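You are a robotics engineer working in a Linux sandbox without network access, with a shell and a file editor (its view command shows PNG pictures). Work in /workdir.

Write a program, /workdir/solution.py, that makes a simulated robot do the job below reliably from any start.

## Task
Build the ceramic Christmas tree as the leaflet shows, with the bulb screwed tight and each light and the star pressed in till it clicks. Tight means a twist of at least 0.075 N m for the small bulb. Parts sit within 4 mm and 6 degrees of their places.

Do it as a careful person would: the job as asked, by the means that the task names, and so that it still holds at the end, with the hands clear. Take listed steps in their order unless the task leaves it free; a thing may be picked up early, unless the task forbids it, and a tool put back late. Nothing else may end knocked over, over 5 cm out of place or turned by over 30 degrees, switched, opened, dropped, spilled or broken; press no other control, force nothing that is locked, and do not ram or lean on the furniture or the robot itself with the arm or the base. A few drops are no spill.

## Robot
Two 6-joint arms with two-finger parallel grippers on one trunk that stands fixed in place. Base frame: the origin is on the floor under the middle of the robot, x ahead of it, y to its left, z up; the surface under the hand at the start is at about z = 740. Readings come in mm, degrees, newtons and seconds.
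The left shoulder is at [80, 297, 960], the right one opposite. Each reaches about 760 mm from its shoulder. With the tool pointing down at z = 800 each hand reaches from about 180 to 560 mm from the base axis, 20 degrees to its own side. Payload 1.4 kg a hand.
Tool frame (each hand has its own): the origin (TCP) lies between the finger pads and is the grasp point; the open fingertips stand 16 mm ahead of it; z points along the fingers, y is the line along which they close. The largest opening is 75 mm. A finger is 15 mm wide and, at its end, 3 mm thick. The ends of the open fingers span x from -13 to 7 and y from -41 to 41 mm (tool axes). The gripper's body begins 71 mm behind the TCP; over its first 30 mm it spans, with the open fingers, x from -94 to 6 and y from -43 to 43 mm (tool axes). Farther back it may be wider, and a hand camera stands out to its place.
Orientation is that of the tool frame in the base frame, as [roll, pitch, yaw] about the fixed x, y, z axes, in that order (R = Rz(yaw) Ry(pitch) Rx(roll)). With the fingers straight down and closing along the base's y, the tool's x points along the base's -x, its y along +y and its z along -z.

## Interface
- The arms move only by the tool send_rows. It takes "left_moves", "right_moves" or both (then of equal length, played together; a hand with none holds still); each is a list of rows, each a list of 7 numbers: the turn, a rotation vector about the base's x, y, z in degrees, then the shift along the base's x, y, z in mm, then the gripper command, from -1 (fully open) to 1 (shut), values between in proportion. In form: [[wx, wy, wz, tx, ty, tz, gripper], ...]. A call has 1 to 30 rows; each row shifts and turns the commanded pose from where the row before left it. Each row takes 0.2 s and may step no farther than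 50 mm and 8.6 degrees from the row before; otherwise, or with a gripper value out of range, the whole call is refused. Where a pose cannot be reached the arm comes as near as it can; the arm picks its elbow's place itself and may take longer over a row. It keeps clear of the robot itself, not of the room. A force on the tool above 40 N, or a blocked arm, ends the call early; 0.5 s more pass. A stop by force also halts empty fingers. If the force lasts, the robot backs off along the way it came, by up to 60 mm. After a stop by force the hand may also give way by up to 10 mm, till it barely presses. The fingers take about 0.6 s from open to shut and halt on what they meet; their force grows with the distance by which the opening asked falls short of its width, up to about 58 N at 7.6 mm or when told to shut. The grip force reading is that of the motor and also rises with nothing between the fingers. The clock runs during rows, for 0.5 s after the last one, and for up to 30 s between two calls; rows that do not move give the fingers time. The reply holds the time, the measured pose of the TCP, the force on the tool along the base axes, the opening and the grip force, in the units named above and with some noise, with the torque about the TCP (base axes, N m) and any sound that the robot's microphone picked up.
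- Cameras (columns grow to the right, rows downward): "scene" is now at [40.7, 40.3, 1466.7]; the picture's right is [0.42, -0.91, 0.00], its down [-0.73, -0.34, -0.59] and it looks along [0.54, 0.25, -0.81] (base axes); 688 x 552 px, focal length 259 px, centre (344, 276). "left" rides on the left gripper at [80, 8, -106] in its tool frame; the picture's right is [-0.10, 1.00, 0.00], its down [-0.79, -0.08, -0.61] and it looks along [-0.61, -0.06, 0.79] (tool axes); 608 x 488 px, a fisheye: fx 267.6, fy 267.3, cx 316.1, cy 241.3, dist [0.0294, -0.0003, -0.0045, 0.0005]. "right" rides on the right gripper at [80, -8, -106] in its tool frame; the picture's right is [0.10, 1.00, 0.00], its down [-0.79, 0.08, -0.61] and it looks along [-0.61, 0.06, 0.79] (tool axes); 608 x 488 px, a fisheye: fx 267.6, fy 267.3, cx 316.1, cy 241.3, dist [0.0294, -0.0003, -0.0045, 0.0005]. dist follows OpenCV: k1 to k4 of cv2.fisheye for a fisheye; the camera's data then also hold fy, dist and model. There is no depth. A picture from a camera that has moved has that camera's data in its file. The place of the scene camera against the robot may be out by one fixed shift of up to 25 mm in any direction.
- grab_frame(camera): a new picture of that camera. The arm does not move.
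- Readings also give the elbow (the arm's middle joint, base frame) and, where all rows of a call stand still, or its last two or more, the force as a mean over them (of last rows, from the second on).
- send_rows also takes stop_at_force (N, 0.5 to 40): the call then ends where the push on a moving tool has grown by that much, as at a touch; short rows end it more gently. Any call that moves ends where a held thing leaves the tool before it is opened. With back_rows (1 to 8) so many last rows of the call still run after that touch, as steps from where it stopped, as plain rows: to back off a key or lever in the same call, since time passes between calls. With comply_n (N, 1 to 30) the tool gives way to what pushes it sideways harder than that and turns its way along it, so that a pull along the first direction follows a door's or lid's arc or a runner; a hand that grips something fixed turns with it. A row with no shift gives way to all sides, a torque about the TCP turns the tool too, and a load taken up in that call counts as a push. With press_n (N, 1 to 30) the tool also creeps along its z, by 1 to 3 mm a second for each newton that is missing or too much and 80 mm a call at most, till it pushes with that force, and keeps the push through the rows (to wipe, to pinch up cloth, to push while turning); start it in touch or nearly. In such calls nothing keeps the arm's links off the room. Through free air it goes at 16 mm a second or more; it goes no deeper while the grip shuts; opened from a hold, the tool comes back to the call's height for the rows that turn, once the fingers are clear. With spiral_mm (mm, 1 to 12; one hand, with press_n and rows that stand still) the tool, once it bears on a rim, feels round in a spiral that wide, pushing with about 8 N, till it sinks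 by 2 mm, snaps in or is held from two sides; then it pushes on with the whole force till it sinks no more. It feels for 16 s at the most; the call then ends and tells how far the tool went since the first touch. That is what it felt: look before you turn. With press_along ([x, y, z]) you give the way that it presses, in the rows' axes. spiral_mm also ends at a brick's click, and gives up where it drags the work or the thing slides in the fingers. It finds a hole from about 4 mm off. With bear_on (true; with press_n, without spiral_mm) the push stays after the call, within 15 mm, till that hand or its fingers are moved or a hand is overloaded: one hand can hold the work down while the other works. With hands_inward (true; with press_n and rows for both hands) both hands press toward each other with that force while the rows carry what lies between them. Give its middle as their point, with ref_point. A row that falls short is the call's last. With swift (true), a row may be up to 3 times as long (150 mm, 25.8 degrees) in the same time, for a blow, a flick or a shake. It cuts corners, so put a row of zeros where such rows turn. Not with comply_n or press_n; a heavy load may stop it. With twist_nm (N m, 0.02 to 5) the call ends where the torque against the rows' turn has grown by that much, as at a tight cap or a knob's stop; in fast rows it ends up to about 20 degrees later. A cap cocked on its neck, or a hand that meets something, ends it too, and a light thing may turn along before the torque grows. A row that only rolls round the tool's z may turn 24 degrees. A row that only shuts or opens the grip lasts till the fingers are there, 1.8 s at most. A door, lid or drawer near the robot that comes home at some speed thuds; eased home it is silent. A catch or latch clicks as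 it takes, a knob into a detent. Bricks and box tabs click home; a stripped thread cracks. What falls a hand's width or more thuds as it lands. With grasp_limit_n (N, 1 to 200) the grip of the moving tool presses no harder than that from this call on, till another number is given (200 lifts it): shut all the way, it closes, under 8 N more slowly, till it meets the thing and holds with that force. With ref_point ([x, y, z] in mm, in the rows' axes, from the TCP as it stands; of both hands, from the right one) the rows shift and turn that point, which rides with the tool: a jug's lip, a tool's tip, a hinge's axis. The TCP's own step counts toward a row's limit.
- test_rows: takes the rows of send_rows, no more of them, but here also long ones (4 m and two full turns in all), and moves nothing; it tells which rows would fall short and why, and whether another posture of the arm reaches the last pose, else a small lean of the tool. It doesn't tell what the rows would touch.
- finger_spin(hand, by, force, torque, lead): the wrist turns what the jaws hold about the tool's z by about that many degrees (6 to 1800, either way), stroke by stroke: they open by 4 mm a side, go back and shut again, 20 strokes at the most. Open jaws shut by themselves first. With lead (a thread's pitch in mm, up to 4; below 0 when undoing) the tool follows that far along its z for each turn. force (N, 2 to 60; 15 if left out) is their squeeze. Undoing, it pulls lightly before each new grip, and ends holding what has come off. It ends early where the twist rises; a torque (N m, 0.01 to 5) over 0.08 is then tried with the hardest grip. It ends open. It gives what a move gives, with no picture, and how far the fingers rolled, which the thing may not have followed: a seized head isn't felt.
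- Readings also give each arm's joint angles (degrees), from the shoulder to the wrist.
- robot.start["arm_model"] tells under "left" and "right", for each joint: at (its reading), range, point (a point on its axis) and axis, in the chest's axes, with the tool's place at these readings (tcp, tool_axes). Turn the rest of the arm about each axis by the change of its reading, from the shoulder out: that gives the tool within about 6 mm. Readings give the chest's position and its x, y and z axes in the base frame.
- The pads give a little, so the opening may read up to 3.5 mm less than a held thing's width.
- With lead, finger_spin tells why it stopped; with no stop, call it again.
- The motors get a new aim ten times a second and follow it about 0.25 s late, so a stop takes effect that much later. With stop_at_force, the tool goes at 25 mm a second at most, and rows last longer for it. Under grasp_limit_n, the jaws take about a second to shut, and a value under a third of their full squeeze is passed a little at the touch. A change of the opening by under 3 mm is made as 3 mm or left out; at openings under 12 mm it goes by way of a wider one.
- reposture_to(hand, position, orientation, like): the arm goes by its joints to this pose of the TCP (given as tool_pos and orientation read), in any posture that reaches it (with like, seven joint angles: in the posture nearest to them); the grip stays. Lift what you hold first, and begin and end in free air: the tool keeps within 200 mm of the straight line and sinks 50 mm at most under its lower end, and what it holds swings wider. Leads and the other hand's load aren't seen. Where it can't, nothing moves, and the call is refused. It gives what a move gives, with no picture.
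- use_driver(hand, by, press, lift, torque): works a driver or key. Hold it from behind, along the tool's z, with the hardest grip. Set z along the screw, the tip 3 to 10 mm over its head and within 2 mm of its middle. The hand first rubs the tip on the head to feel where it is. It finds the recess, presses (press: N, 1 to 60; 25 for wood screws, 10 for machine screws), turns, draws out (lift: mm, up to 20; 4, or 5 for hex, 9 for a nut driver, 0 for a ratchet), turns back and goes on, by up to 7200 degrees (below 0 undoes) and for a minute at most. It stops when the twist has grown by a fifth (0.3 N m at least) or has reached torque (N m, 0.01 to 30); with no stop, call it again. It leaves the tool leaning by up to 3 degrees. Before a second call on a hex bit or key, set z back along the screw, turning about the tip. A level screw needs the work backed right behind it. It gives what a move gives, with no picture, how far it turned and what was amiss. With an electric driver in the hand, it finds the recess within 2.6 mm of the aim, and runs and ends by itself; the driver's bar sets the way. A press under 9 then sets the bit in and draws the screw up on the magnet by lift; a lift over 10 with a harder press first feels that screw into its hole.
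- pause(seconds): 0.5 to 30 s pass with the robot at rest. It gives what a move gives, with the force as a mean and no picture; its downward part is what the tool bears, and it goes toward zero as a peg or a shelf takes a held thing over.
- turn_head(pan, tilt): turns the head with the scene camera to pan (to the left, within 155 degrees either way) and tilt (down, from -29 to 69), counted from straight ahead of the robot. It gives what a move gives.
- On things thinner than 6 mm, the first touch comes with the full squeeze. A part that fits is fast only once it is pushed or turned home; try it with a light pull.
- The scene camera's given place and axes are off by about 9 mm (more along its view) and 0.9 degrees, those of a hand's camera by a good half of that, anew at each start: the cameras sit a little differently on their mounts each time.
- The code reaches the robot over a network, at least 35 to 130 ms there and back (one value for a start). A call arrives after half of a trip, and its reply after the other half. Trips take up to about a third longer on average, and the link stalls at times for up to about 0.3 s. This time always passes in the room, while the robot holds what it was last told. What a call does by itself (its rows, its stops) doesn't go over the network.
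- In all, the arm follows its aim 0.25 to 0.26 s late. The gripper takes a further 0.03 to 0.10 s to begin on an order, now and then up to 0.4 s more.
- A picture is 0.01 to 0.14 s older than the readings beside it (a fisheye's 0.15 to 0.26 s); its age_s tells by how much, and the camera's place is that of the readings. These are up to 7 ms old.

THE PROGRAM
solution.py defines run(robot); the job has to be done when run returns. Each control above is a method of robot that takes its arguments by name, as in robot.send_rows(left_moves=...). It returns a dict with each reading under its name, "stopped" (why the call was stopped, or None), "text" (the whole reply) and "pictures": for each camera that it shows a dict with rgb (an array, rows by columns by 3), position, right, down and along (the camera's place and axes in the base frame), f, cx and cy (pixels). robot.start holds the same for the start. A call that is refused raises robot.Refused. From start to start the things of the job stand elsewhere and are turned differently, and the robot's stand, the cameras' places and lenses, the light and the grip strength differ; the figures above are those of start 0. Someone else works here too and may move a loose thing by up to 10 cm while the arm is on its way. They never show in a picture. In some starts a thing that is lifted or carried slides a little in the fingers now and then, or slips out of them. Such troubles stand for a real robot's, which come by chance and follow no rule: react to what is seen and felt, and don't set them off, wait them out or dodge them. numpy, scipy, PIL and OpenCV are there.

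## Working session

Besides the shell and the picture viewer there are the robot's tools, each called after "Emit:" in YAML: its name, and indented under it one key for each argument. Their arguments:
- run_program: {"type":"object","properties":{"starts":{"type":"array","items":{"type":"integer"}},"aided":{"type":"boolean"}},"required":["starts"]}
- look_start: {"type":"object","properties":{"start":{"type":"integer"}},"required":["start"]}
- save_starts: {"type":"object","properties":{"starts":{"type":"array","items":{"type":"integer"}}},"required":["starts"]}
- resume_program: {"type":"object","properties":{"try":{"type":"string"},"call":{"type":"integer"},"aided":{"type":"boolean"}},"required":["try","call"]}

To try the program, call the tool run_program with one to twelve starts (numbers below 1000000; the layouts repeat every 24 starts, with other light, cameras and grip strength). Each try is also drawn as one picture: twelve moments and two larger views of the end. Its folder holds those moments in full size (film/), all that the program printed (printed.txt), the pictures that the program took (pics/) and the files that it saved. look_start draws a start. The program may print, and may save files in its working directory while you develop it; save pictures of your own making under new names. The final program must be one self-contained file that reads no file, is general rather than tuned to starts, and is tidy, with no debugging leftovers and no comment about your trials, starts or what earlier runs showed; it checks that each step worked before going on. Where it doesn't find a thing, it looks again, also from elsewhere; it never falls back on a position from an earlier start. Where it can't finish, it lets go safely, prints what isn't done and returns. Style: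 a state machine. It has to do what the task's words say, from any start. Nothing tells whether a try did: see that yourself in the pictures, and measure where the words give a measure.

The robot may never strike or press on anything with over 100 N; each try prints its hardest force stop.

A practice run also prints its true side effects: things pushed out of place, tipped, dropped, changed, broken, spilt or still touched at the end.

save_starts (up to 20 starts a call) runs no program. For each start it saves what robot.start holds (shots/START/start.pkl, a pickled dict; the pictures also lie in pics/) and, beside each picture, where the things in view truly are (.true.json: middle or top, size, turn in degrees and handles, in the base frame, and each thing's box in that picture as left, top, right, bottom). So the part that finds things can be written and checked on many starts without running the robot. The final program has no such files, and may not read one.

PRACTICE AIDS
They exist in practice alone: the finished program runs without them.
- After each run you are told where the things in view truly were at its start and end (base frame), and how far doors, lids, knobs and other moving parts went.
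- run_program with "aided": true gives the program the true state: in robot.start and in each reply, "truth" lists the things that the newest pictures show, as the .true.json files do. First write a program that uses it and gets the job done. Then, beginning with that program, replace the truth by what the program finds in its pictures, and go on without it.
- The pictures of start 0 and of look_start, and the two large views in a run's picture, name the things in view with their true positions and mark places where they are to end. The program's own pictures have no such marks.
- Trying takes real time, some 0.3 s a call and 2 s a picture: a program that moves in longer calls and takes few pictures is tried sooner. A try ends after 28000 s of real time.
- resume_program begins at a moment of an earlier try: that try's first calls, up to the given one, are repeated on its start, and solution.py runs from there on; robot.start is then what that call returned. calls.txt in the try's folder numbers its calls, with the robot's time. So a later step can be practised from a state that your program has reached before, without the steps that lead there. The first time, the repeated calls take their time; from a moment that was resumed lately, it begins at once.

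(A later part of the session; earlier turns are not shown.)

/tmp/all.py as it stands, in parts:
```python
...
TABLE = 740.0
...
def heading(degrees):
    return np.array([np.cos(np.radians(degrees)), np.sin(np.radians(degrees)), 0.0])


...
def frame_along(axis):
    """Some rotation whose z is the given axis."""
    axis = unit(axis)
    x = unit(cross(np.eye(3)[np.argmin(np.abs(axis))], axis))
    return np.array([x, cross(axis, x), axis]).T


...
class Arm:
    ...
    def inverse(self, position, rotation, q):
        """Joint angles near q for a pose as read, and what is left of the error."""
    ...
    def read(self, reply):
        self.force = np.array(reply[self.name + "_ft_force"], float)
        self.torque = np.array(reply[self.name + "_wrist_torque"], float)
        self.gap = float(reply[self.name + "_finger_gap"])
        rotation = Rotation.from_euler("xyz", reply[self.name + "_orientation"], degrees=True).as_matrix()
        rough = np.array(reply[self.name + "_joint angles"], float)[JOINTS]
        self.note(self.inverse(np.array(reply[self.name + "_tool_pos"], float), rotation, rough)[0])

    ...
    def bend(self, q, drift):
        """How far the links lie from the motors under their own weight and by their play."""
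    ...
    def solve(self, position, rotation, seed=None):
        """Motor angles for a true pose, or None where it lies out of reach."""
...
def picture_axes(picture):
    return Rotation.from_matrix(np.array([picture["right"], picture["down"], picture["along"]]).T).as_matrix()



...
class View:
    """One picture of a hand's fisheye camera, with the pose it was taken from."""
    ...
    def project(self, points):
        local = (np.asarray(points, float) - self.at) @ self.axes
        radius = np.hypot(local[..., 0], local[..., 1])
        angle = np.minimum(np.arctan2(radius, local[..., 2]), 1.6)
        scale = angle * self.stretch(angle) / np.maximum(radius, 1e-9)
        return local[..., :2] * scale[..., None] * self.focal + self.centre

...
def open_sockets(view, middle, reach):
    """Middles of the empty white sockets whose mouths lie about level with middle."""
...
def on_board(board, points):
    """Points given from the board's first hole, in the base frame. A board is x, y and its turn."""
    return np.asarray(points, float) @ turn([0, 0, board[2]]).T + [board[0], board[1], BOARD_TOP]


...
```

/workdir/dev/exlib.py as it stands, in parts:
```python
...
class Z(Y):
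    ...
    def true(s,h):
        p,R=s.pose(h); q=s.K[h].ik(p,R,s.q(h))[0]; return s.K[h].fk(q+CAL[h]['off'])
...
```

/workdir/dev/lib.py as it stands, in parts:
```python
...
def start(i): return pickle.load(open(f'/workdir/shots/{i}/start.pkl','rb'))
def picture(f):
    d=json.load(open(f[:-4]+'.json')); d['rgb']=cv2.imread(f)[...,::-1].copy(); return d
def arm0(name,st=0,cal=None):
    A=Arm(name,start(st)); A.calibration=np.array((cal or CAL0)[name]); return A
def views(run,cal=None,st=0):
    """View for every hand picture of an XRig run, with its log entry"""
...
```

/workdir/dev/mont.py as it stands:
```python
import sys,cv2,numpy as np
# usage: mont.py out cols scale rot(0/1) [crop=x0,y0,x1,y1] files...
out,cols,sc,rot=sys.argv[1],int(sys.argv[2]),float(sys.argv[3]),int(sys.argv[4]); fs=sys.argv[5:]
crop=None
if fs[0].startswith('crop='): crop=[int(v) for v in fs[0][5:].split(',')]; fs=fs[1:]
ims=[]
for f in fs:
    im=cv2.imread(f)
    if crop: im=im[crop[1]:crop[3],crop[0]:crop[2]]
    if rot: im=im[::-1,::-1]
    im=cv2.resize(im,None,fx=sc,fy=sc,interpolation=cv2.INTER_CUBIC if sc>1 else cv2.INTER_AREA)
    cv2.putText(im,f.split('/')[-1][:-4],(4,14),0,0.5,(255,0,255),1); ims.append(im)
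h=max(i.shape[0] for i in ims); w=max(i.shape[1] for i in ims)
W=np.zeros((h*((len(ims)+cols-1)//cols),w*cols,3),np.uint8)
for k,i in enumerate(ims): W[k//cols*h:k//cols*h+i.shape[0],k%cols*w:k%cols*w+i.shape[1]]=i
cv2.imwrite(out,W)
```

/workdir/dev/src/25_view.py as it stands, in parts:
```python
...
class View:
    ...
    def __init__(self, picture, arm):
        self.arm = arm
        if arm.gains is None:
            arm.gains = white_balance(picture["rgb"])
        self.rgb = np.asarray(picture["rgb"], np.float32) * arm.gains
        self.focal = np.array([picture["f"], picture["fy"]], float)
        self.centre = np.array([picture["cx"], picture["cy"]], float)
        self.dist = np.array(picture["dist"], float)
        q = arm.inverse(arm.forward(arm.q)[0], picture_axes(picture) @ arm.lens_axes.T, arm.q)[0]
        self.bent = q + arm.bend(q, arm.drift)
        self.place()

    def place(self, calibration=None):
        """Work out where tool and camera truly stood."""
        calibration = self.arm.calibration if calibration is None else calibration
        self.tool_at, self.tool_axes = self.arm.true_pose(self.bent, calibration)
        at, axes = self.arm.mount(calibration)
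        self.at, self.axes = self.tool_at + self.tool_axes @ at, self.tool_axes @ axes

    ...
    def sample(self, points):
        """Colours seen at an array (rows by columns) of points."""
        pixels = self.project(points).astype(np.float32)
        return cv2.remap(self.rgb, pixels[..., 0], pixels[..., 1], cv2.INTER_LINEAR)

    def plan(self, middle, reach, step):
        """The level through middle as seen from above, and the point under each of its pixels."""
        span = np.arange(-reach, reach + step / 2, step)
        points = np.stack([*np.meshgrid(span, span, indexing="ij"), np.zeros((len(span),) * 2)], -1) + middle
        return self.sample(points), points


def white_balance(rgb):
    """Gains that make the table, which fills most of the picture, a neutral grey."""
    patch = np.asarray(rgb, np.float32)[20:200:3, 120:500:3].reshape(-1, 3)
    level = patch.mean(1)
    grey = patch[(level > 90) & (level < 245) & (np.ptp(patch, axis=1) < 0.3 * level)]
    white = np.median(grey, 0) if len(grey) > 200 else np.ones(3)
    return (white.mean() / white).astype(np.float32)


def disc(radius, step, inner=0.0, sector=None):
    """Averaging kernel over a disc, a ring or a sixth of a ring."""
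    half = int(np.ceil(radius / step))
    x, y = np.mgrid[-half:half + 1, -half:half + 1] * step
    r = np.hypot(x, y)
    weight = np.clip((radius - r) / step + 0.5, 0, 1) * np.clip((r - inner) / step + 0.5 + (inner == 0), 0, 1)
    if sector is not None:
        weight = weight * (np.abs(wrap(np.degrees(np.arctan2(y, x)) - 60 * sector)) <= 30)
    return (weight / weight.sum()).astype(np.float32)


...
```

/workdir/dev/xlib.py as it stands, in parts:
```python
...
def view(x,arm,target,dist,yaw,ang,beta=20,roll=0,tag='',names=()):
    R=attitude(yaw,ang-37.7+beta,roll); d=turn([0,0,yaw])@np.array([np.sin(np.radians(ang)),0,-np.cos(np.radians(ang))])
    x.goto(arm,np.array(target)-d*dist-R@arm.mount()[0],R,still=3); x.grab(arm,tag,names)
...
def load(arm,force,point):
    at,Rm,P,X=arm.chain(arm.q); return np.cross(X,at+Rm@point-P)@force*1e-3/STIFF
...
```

View /tmp/m.png

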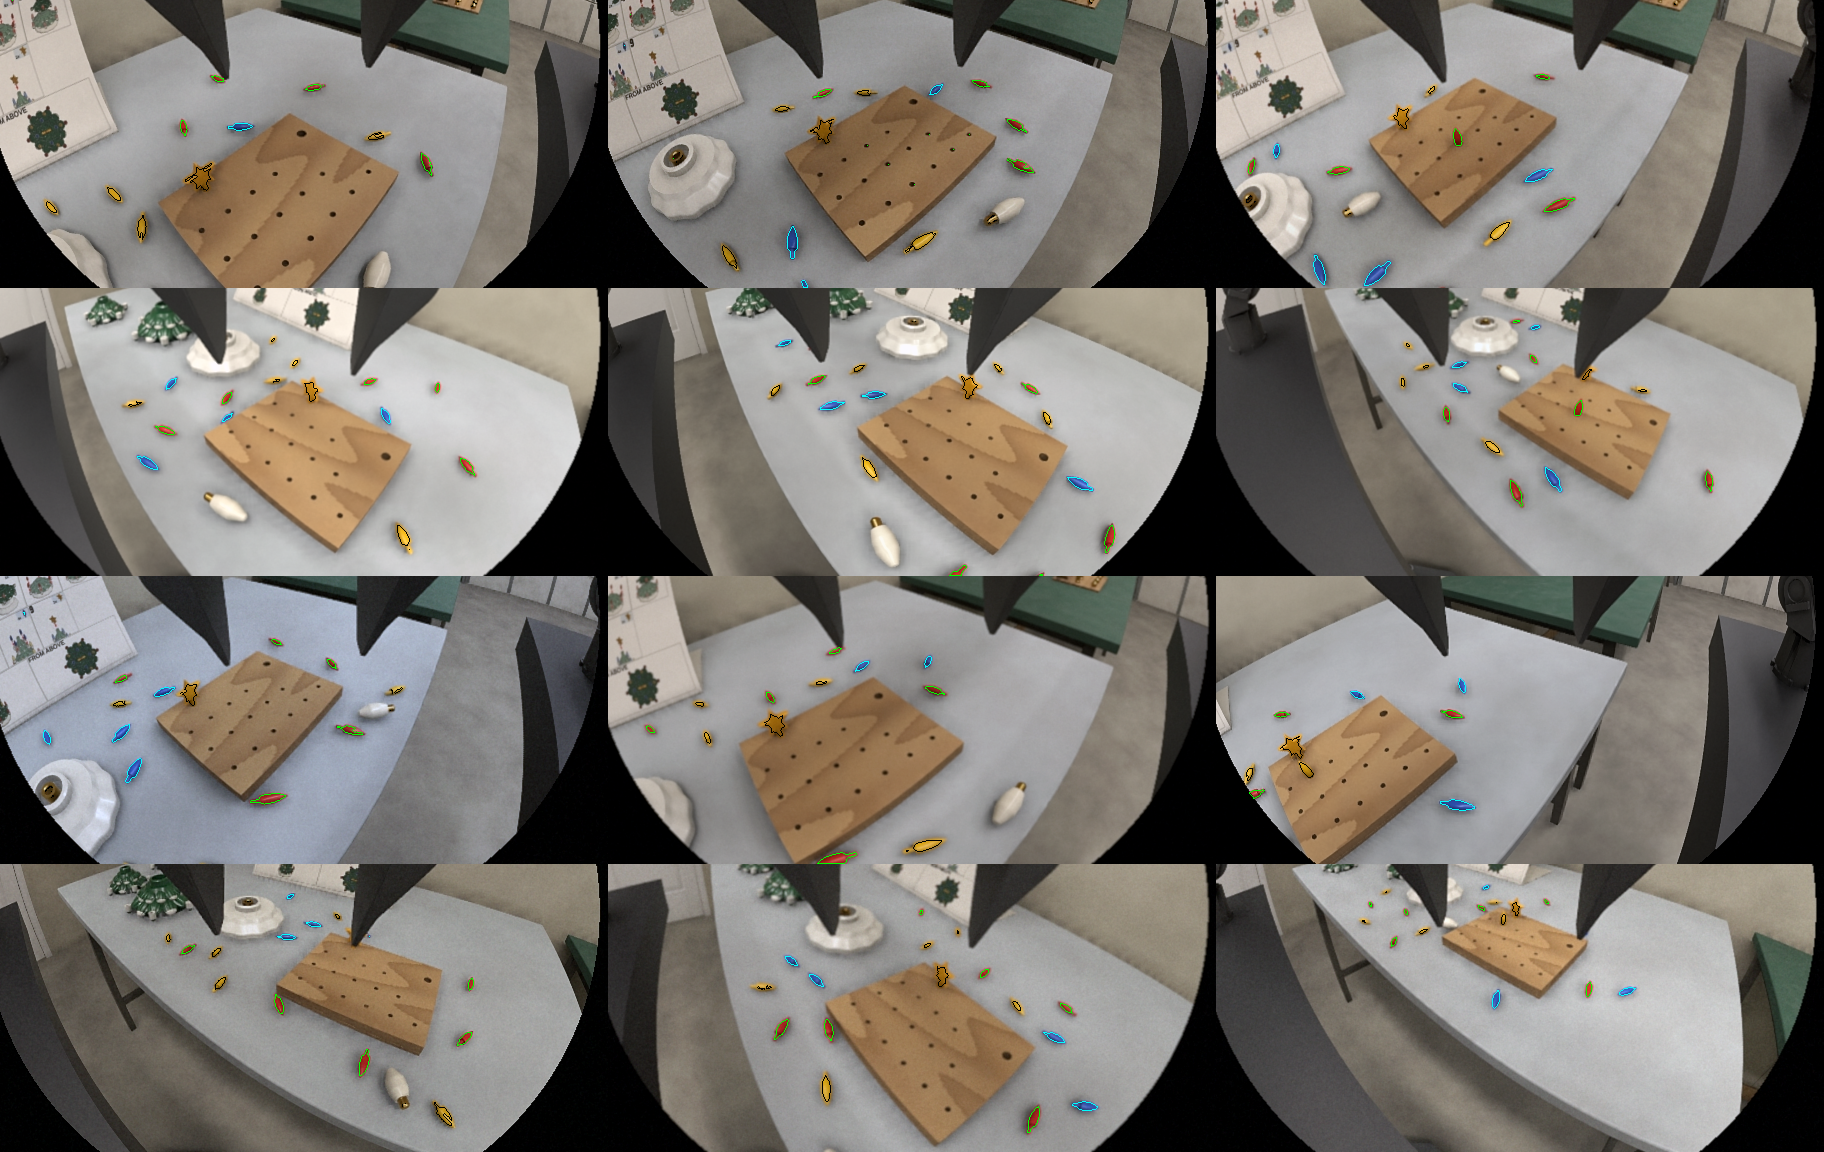

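```bash
cd /workdir/dev; python3 - <<'E'
import re
s=open('src/25_view.py').read()
s=s.replace('''        self.arm = arm
        if arm.gains is None:
            arm.gains = white_balance(picture["rgb"])
        self.rgb = np.asarray(picture["rgb"], np.float32) * arm.gains
''','''        self.arm, self.rgb = arm, np.asarray(picture["rgb"], np.float32)
''').replace('''        self.bent = q + arm.bend(q, arm.drift)
        self.place()
''','''        self.bent = q + arm.bend(q, arm.drift)
        self.place()
        if arm.gains is None:
            arm.gains = white_balance(self)
        self.rgb = self.rgb * arm.gains
''')
a=s.index('def white_balance'); b=s.index('def disc')
s=s[:a]+'''def white_balance(view):
    """Gains that make the table a neutral grey."""
    patch = view.plan(np.array([480.0, 130.0, TABLE]), 180, 5)[0].reshape(-1, 3)
    level = patch.mean(1)
    grey = patch[(level > 90) & (level < 245) & (np.ptp(patch, axis=1) < 0.3 * level)]
    white = np.median(grey, 0) if len(grey) > 100 else np.ones(3)
    return (white.mean() / white).astype(np.float32)


'''+s[b:]
open('src/25_view.py','w').write(s)
E
cat > /tmp/t.py <<'E'
import sys; sys.path.insert(0,'/workdir/dev')
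from lib import *
CAL=pickle.load(open('/workdir/dev/cal015.pkl','rb'))
out=[];pl=[]
for st in (0,2,6,15,17,22):
    V=views(f'015_start{st}',CAL[st],st); ks=list(V); row=[]; b=CAL[st]['board']
    for k in (ks[-3],ks[-4]):
        v=V[k]; im=cv2.GaussianBlur(v.rgb,(0,0),.8); r,g,bl=np.moveaxis(im,-1,0)
        ratio=(g-bl)/(np.maximum(r-g,0)+8); sat=(g-bl)/(im.max(2)+15)
        row.append(np.dstack([sat*300,ratio*100,ratio*100])[::-1,::-1][200:].clip(0,255).astype(np.uint8)*(sat>0.2)[::-1,::-1,None][200:])
    print(st,v.arm.gains,V[ks[-3]].arm.gains)
    out.append(np.vstack(row))
    v=V[ks[-3]]; gx,gy=np.mgrid[-60:180:.5,-240:60:.5]; im=v.sample(on_board(b,np.dstack([gx,gy,0*gx])))[...,::-1].clip(0,255).astype(np.uint8).copy()
    cv2.rectangle(im,(2*(-195+240),2*(-20+60)),(2*(25+240),2*(140+60)),(255,0,0),1); pl.append(im)
cv2.imwrite('/tmp/m.png',np.vstack([np.hstack(out[:3]),np.hstack(out[3:])]))
cv2.imwrite('/tmp/m2.png',np.hstack(pl[:3]))
E
python3 /tmp/t.py
```

```text
0 [1.01 0.98 1.01] [0.98 0.99 1.03]
2 [0.98 0.98 1.03] [0.95 0.98 1.08]
6 [0.96 0.99 1.06] [0.92 1.   1.1 ]
15 [0.96 1.   1.04] [0.99 0.99 1.02]
17 [0.95 0.99 1.06] [0.94 0.98 1.09]
22 [0.98 0.99 1.04] [0.99 0.99 1.02]
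```

View /tmp/m.png

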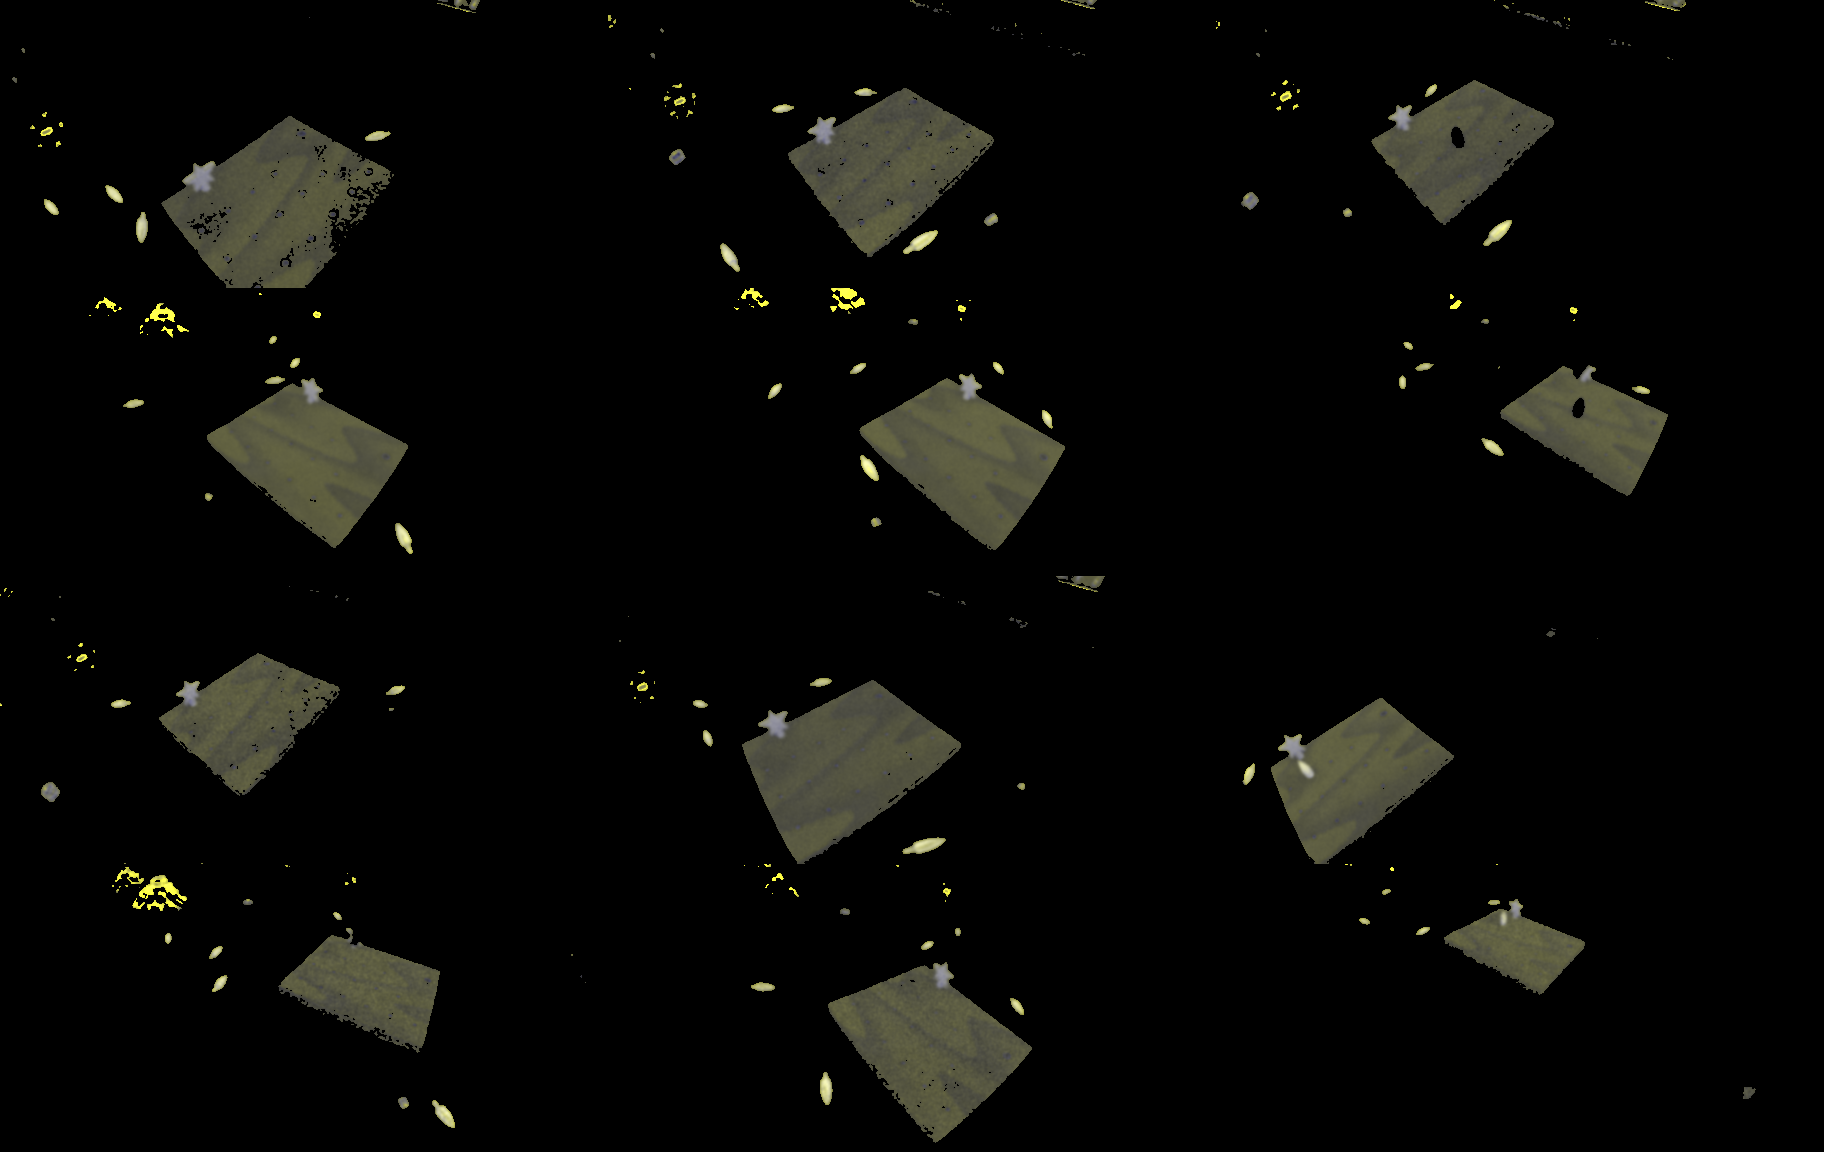

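View /tmp/m2.png

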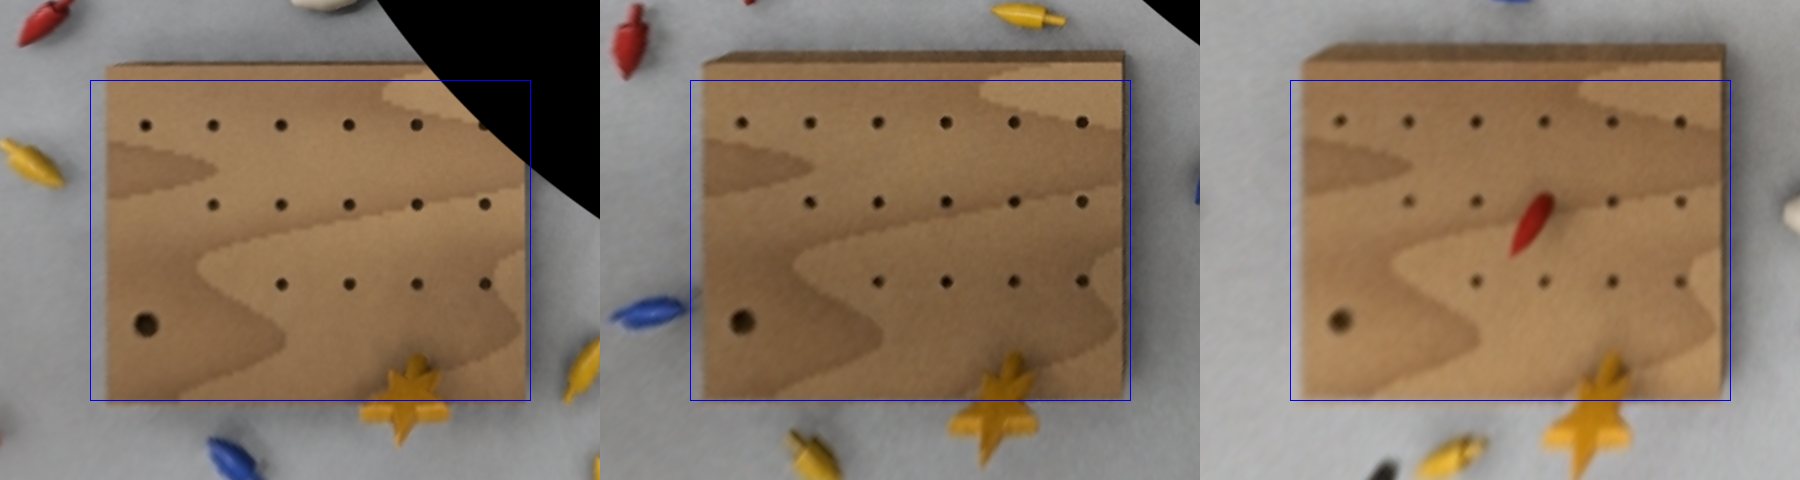

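```bash
cd /workdir/dev
ls ../runs/007_start0/pics | grep png | tr '\n' ' '; python3 - <<'E'
import json,glob
for i in range(24):
    T=[]
    for f in glob.glob(f'/workdir/shots/{i}/pics/*.true.json'):
        d=json.load(open(f)); T+=d['things'] if isinstance(d,dict) else d
    b=[t for t in T if 'bulb' in t['name']]
    print(i,[(t['centre'],t.get('tilt')) for t in b[:1]],end='; ')
print(); print(T[0]); print([t for t in T if 'tier' in t['name']][:3])
E
P=../runs/007_start0/pics; python3 mont.py /tmp/m.png 5 0.6 1 $(ls $P/*left.png $P/*right.png | grep -v 000_ | head -25)
```

```text
000_left.png 000_right.png 000_scene.png 005_right.png 007_right.png 009_right.png 010_left.png 013_right.png 015_right.png 018_right.png 020_right.png 022_left.png 028_right.png 030_right.png 033_right.png 035_right.png 038_right.png 040_right.png 044_left.png 047_left.png 049_left.png 053_left.png 055_left.png 057_left.png 061_left.png 064_left.png 066_left.png 070_left.png 072_left.png 075_left.png 0 [([274.0, -16.0, 751.0], 94)]; 1 [([328.0, 140.0, 751.0], 94)]; 2 [([301.0, -50.0, 751.0], 94)]; 3 [([293.0, -102.0, 751.0], 94)]; 4 [([302.0, -168.0, 751.0], 94)]; 5 [([292.0, -142.0, 751.0], 94)]; 6 [([445.0, 116.0, 751.0], 94)]; 7 [([526.0, -178.0, 751.0], 94)]; 8 [([309.0, -131.0, 751.0], 94)]; 9 [([665.0, -305.0, 751.0], 94)]; 10 [([287.0, 84.0, 751.0], 94)]; 11 [([532.0, -179.0, 751.0], 94)]; 12 [([397.0, -216.0, 751.0], 94)]; 13 [([516.0, 140.0, 751.0], 94)]; 14 [([307.0, -158.0, 751.0], 94)]; 15 [([355.0, -217.0, 751.0], 94)]; 16 [([250.0, -96.0, 751.0], 94)]; 17 [([283.0, -55.0, 751.0], 94)]; 18 [([264.0, -142.0, 751.0], 94)]; 19 [([301.0, -82.0, 751.0], 94)]; 20 [([651.0, -60.0, 751.0], 94)]; 21 [([531.0, -264.0, 751.0], 94)]; 22 [([461.0, 170.0, 751.0], 94)]; 23 [([324.0, -253.0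, 751.0], 94)]; 
{'name': 'tree base', 'centre': [499.0, 110.0, 763.0], 'size': [144.0, 144.0, 47.0], 'yaw': 87.0, 'tilt': 0, 'foot_top_z': [740.0, 787.0], 'box': [328, 238, 372, 277]}
[{'name': 'large tree tier', 'centre': [444.0, 335.0, 776.0], 'size': [192.0, 168.0, 72.0], 'yaw': -37.0, 'tilt': 0, 'foot_top_z': [740.0, 812.0], 'box': [250, 230, 305, 281]}, {'name': 'middle tree tier', 'centre': [402.0, 622.0, 773.0], 'size': [135.0, 142.0, 66.0], 'yaw': 80.0, 'tilt': 0, 'foot_top_z': [740.0, 806.0], 'box': [176, 228, 217, 264]}, {'name': 'small tree tier', 'centre': [659.0, 491.0, 781.0], 'size': [106.0, 106.0, 82.0], 'yaw': -58.0, 'tilt': 0, 'foot_top_z': [740.0, 822.0], 'box': [246, 183, 276, 211]}]
```

View /tmp/m.png

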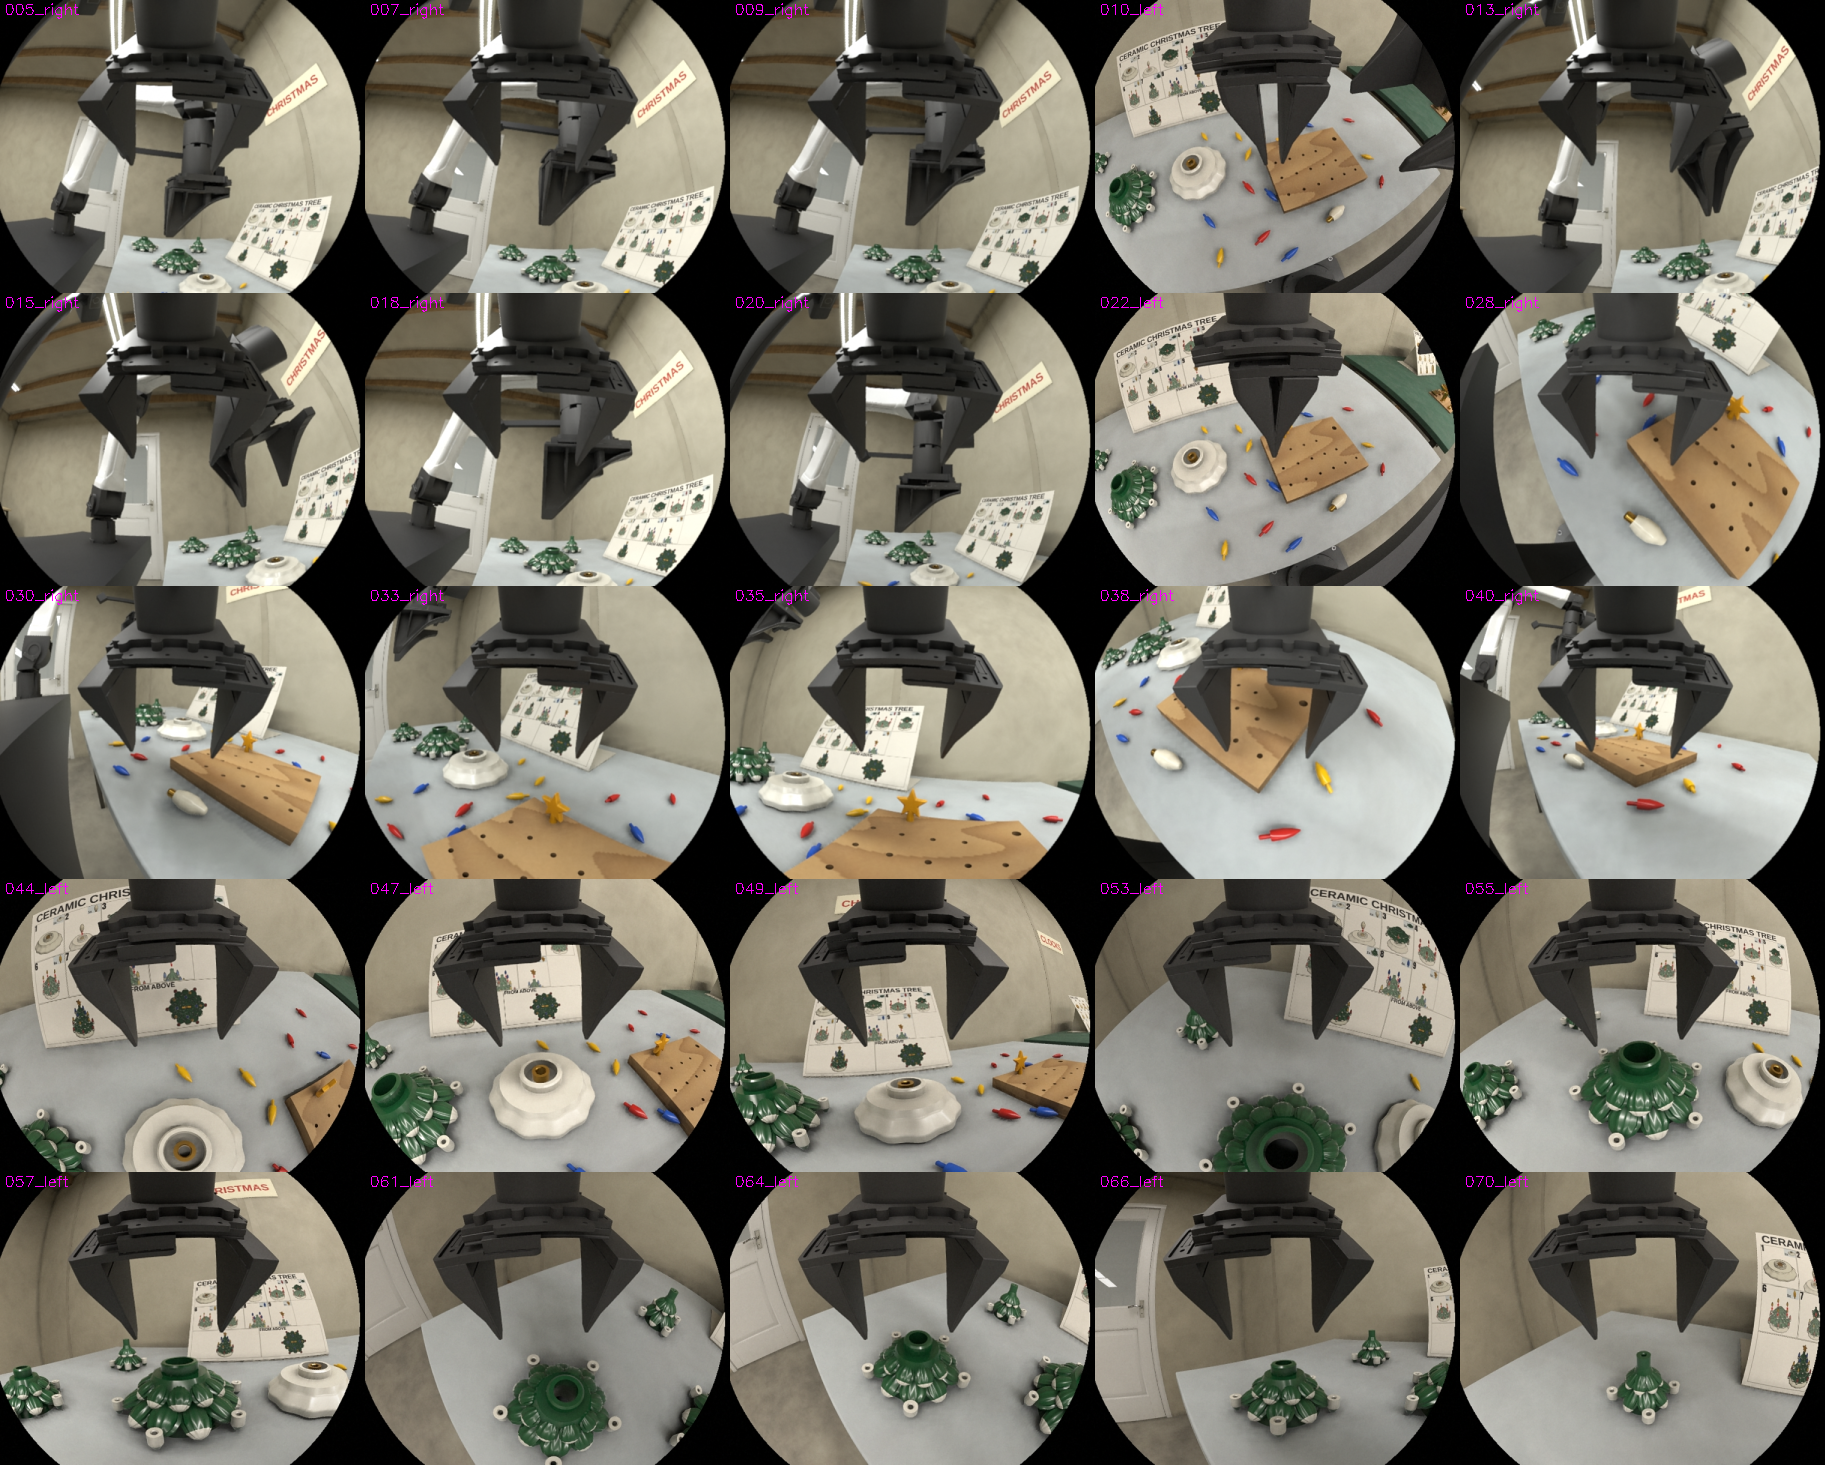

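```bash
cd /workdir/dev; cat ex/e1.py | head -30 | cut -c1-220; ls ../runs/007_start0; cat > /tmp/t.py <<'E'
import cv2,numpy as np
P='/workdir/runs/007_start0/pics/'
def c(f,x,y,w,h,k): return cv2.resize(cv2.imread(P+f+'.png')[::-1,::-1][y:y+h,x:x+w],None,fx=k,fy=k,interpolation=cv2.INTER_CUBIC)
a=np.hstack([c('018_right',160,120,320,280,1.5),c('015_right',288,60,320,280+0,1.5)[:420],c('013_right',288,80,320,280,1.5),c('020_right',160,130,320,280,1.5)])
b=np.hstack([c('035_right',263,335,80,70,6),c('033_right',280,335,80,70,6),c('070_left',228,280,160,140,3),c('075_left',228,280,160,140,3)])
cv2.imwrite('/tmp/m.png',np.vstack([np.clip(a*1.8,0,255).astype(np.uint8),b]))
E
python3 /tmp/t.py
```

```text
def experiment(x,L,R):
    # stiffness and stops: shut fingers on the bare table
    x.jaws(L,0)
    for P,A in (([300,380,0],attitude(20,0)),([330,370,0],attitude(20,30))):
        P=np.array(P,float); tip=np.array([0,0,16.])
        x.goto(L,P+[0,0,840]-A@tip,A); x.show(L,'above')
        x.move(L,P+[0,0,752]-A@tip,A,15); x.show(L,'near')
        x.settle(L,P+[0,0,748],tip); x.show(L,'settled')
        q0=L.q.copy(); a0=L.aim.copy()
        for k in range(1,11):
            q=L.solve(P+[0,0,748-2*k]-A@tip,A)-L.solve(P+[0,0,748]-A@tip,A)
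            if x.play(L,[a0+q],still=3): break
            x.show(L,'press %d'%(748-2*k))
        x.play(L,x.steps(L,L.aim,a0,5),still=3); x.show(L,'back')
        x.move(L,P+[0,0,760]-A@tip,A,15); x.show(L,'up')
        x.move(L,P+[0,0,720]-A@tip,A,5,stop_at_force=6); x.show(L,'stop6')
        x.play(L,[],still=3); x.show(L,'still')
        q=L.solve(L.pose()[0]+[0,0,15],L.pose()[1]); x.play(L,[q],still=3); x.show(L,'up15')
        x.move(L,P+[0,0,748]-A@tip,A,15); x.show(L,'near')
        x.play(L,[],still=10,press_n=15,press_along=[0,0,-1]); x.show(L,'press15')
        x.play(L,[],still=3); x.show(L,'still')
        q=L.solve(L.pose()[0]+[0,0,15],L.pose()[1]); L.aim=L.q.copy(); x.play(L,[q],still=3); x.show(L,'up15')
        x.move(L,P+[0,0,800]-A@tip,A,15)
calls.txt
film
film.png
log.pkl
pics
printed.txt
solution.py
```

View /tmp/m.png

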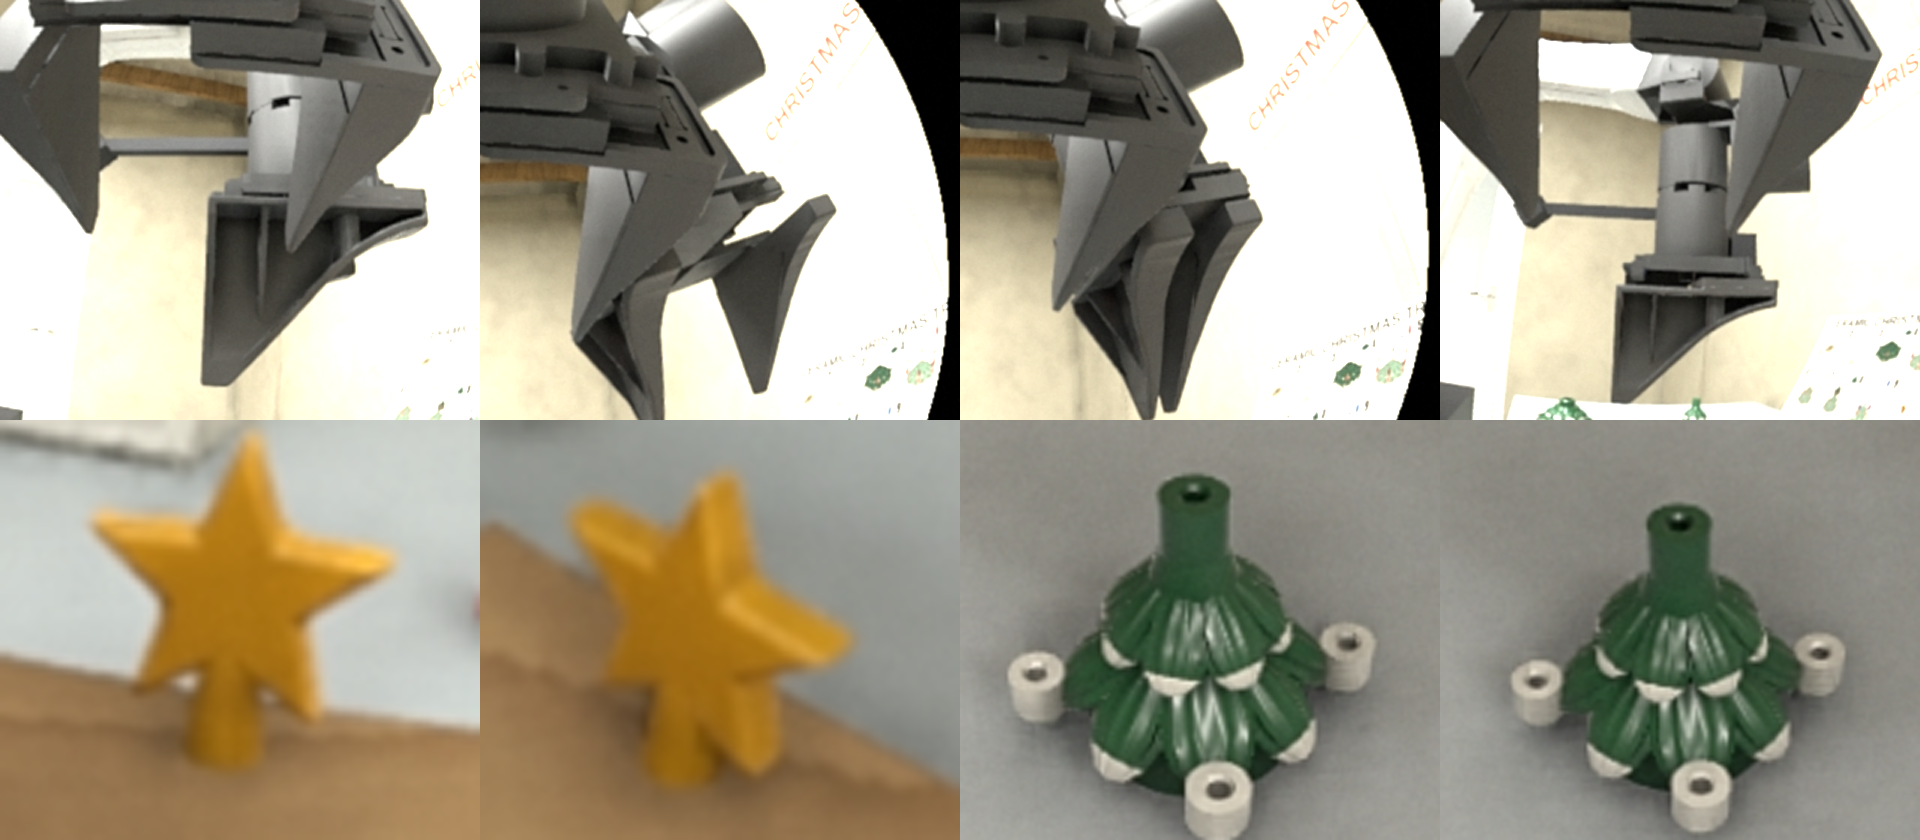

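```bash
cd /workdir/dev; cp -r src /tmp/src_ctx3; cat > src/27_outline.py <<'E'


# ---------------------------------------------------------------- outlines

def lathe(*profiles):
    """A round shape as convex pieces, each from a list of (distance along z, radius)."""
    angles = np.arange(32) * np.pi / 16
    return [np.array([(r * np.cos(a), r * np.sin(a), s) for s, r in profile for a in angles]) for profile in profiles]


def star_point(angle):
    """One of the star's five points as a convex piece. The star's plane is that of x and z."""
    corners = [(0, 0), (angle - 36, 9.2), (angle, 20.5), (angle + 36, 9.2)]
    return np.array([(r * heading(a)[1], y, 36 + r * heading(a)[0]) for a, r in corners for y in (-3.5, 3.5)])


PEG = [(0, 2.0), (0.7, 2.45), (12, 2.45)]
LIGHT_BODY = [(11.5, 5.6), (14, 5.85), (23, 5.85), (26, 5.45), (29, 4.85), (32, 4.15), (35, 3.05), (38, 1.7), (40, 0.5)]
BULB_CAP = [(0, 4.6), (1, 5.5), (11, 5.5)]
BULB_GLASS = [(11, 7.0), (16, 9.2), (22, 10.7), (28, 11), (34, 10.4), (40, 8.6), (46, 6), (50, 3.8), (51, 2)]
STAR_NECK = [(11.5, 5.3), (28, 3.4)]
SOCKET = lathe([(-12.6, 7.3), (0, 7.3)])
SOCKET_HOLE = lathe([(-0.6, 2.9)])


def tint(rgb, colour):
    """How much of a colour each pixel holds."""
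    red, green, blue = np.moveaxis(rgb, -1, 0)
    if colour == "red":
        return np.maximum(red - np.maximum(green, blue), 0)
    if colour == "yellow":
        return np.maximum(np.minimum(red, green) - blue - 0.9 * np.abs(red - green), 0)
    if colour == "gold":
        return np.maximum(np.minimum(red, green) - blue, 0)
    if colour == "blue":
        return np.maximum(blue - np.maximum(red, green), 0)
    if colour == "green":
        return np.maximum(green - np.maximum(red, blue), 0)
    if colour == "cream":
        return np.maximum(np.minimum(4 * (green - blue), 2 * blue - red), 0)
    return rgb.min(-1) * (1 if colour == "white" else -1)


def outline(view, shape, origin, axes=np.eye(3)):
    """Points on the outline of a shape in a picture, and the outward direction at each of them."""
    pieces = []
    for piece in shape:
        points = origin + piece @ axes.T
        hull = points[cv2.convexHull(view.project(points).astype(np.float32), returnPoints=False)[:, 0]]
        pieces.append((hull, view.project(hull)))
    samples, normals = [], []
    for hull, pixels in pieces:
        sides = np.roll(pixels, -1, 0) - pixels
        lengths = np.hypot(*sides.T) + 1e-9
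        ends = np.cumsum(lengths)
        along = np.linspace(0, ends[-1], int(np.clip(ends[-1] / 1.5, 12, 90)), endpoint=False)
        k = np.searchsorted(ends, along)
        points = hull[k] + (np.roll(hull, -1, 0) - hull)[k] * (1 - (ends[k] - along) / lengths[k])[:, None]
        free = [all(cv2.pointPolygonTest(other.astype(np.float32), tuple(map(float, pixel)), True) < -0.3
                    for _, other in pieces if other is not pixels) for pixel in view.project(points)]
        samples.append(points[free])
        normals.append((sides[k, ::-1] * [1, -1] / lengths[k, None])[free])
    return np.concatenate(samples), np.concatenate(normals)


def fit_edges(view, colour, points, normals, moves, rounds=4):
    """Shift an outline onto the edges of a colour by a blend of moves, each given at its full size.

    Returns the share of each move, the mean strength of the edges and the part of the outline that has one.
    """
    pixels = view.project(points)
    flows = [(view.project(points + move) - view.project(points - move)) / 2 for move in moves]
    flows = np.array([*flows, normals])
    spans = np.linalg.norm(flows, axis=2).max(1)
    size = np.array(view.rgb.shape[1::-1])
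    low = np.clip(pixels.min(0) - 1.5 * spans.sum() - 8, 0, size - 8).astype(int)
    high = np.clip(pixels.max(0) + 1.5 * spans.sum() + 8, low + 8, size).astype(int)
    image = tint(view.rgb[low[1]:high[1], low[0]:high[0]], colour)
    best, size = np.zeros(len(flows)), np.ones(len(flows))
    for _ in range(rounds):
        counts = np.clip(np.ceil(size * spans / 1.3), 2, (12, 12, 5)[len(moves) - 1]).astype(int)
        counts[-1] = 1
        smooth = cv2.GaussianBlur(image, (0, 0), np.clip(0.7 * (size * spans / counts).max(), 0.7, 3))
        axes = [np.linspace(-s, s, 2 * n + 1) for s, n in zip(size, counts)]
        grid = best + np.stack(np.meshgrid(*axes), -1).reshape(-1, len(flows))
        at = (pixels - low + np.tensordot(grid, flows, 1)).astype(np.float32)
        slope = -sum(cv2.remap(cv2.Scharr(smooth, -1, 1 - k, k, scale=1 / 32), at[..., 0], at[..., 1],
                               cv2.INTER_CUBIC) * normals[:, k] for k in range(2))
        score = (slope / np.sqrt(np.abs(slope) + 3)).mean(1)
        best, size, edges = grid[score.argmax()], 0.8 * size / np.maximum(counts, 2), slope[score.argmax()]
    return best[:-1], score.max(), (edges > 2.0).mean()


def sight(view, colour, shape, origin, reach, axes=np.eye(3)):
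    """Find a shape within reach of origin, across the line of sight. Returns its place and the edges' part."""
    across = frame_along(origin - view.at)[:, :2].T * reach
    shares, _, part = fit_edges(view, colour, *outline(view, shape, origin, axes), across)
    return origin + shares @ across, part


def crossing(first, a, second, b):
    """Where the bearings of two sighted places cross, at the height that the first view gives."""
    u, v = a - first.at, b - second.at
    return first.at + u * np.linalg.solve(np.array([u[:2], -v[:2]]).T, (second.at - first.at)[:2])[0]
E
cat > /tmp/t.py <<'E'
import sys; sys.path.insert(0,'/workdir/dev')
from lib import *
log=pickle.load(open('/workdir/runs/007_start0/log.pkl','rb')); print([ (e.get('pic'),list(e)) for e in log if 'pic' in e][:1])
V=views('007_start0')
from scipy.optimize import least_squares as ls
for name,c,N,r,keys in (('L',(435,441),6,89,('053_left','055_left','057_left')),('M',(317,671),5,67,('061_left','064_left','066_left')),('S',(595,642),4,46.5,('070_left','072_left','075_left'))):
    for k in keys:
        v=V[k]; s=open_sockets(v,np.array([*c,764.]),r+25); 
        if len(s)<3: print(k,len(s)); continue
        px=v.project(s); d=s-[*c,764]; ok=np.abs(np.linalg.norm(d,axis=1)-r)<14; px=px[ok]; d=d[ok]
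        a=np.degrees(np.arctan2(d[:,1],d[:,0])); n=np.round((a-a[0])/(360/N))
        f=lambda x:(v.project([x[:3]+r*heading(x[3]+360/N*i) for i in n])-px).ravel()
        o=ls(f,[*c,764,a[0]]); print(name,k,len(s),len(px),o.x,np.abs(o.fun).max().round(2))
        # top
        top={'L':72,'M':66,'S':82}[name]; cr={'L':25,'M':17.3,'S':8}[name]
        P,Nn=outline(v,lathe([(0,cr-3.5 if name!='S' else 3)]),np.r_[o.x[:2],o.x[2]-24+top]); sh,sc,part=fit_edges(v,'dark',P,Nn,[np.array([0,0,5.])]); print('     top-mouth',top-24+5*sh[0],part)
E
python3 /tmp/t.py
```

```text
[]Traceback (most recent call last):
  File "/tmp/t.py", line 8, in <module>
    v=V[k]; s=open_sockets(v,np.array([*c,764.]),r+25);
      ~^^^
KeyError: '053_left'
```

```bash
cd /workdir/dev; cat >> lib.py <<'E'
def loose_view(f,a):
    p=picture(f); Rt=picture_axes(p)@a.lens_axes.T; at=np.array(p['position'])-Rt@a.lens_at
    a.q=a.inverse(at,Rt,a.home)[0]; a.drift=np.zeros(6); v=View(p,a); v.f=f; return v
def loose_views(run,cal=None,st=0):
    A={n:arm0(n,st,cal) for n in('left','right')}
    for n in A: View(start(st)['pictures'][n],A[n])
    return {os.path.basename(f)[:-4]:loose_view(f,A[f[:-4].split('_')[-1]]) for f in sorted(glob.glob(f'/workdir/runs/{run}/pics/*.png')) if 'scene' not in f}
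E
sed -i "s/^log=.*//; s/V=views(/V=loose_views(/" /tmp/t.py; python3 /tmp/t.py
```

```text
L 053_left 4 2 [440.38 453.12 770.94 150.12] 0.0
     top-mouth 44.78666666666667 0.24444444444444444
L 055_left 7 1 [433.53 446.07 766.63 100.81] 0.0
     top-mouth 53.4 0.4
L 057_left 4 3 [ 436.66  441.81  762.96 -119.75] 0.14
     top-mouth 49.56 0.974025974025974
M 061_left 7 3 [316.49 659.46 733.65 147.6 ] 18.33
     top-mouth 45.48 0.4888888888888889
M 064_left 6 2 [304.61 661.57 777.73 114.15] 0.0
     top-mouth 47.528 0.5421686746987951
M 066_left 3 3 [ 322.5   671.24  762.17 -136.89] 0.13
     top-mouth 43.76 0.9215686274509803
S 070_left 4 3 [580.09 633.28 764.56  32.06] 14.41
     top-mouth 55.44 0.7142857142857143
S 072_left 3 3 [621.38 670.78 751.26  34.34] 8.91
     top-mouth 52.44 0.3333333333333333
075_left 2
```

```bash
cd /workdir/dev; cat > /tmp/t.py <<'E'
import sys; sys.path.insert(0,'/workdir/dev')
from lib import *
V=loose_views('007_start0'); out=[]
for name,c,N,r,keys in (('L',(435,441),6,89,('053_left','055_left','057_left')),('M',(317,671),5,67,('061_left','064_left','066_left')),('S',(595,642),4,46.5,('070_left','072_left','075_left'))):
    row=[]
    for k in keys:
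        v=V[k]; m=np.array([*c,764.]); s=open_sockets(v,m,r+25); im,pts=v.plan(m,120,.6); im=im[...,::-1].clip(0,255).astype(np.uint8).copy()
        for p in s: cv2.circle(im,tuple(np.round((p-m+120)[[1,0]]/.6).astype(int)),14,(0,0,255),1)
        cv2.circle(im,(200,200),int(r/.6),(255,0,0),1); row.append(im)
    out.append(np.vstack(row))
cv2.imwrite('/tmp/m.png',np.hstack(out))
E
python3 /tmp/t.py
```

```text
(no output)
```

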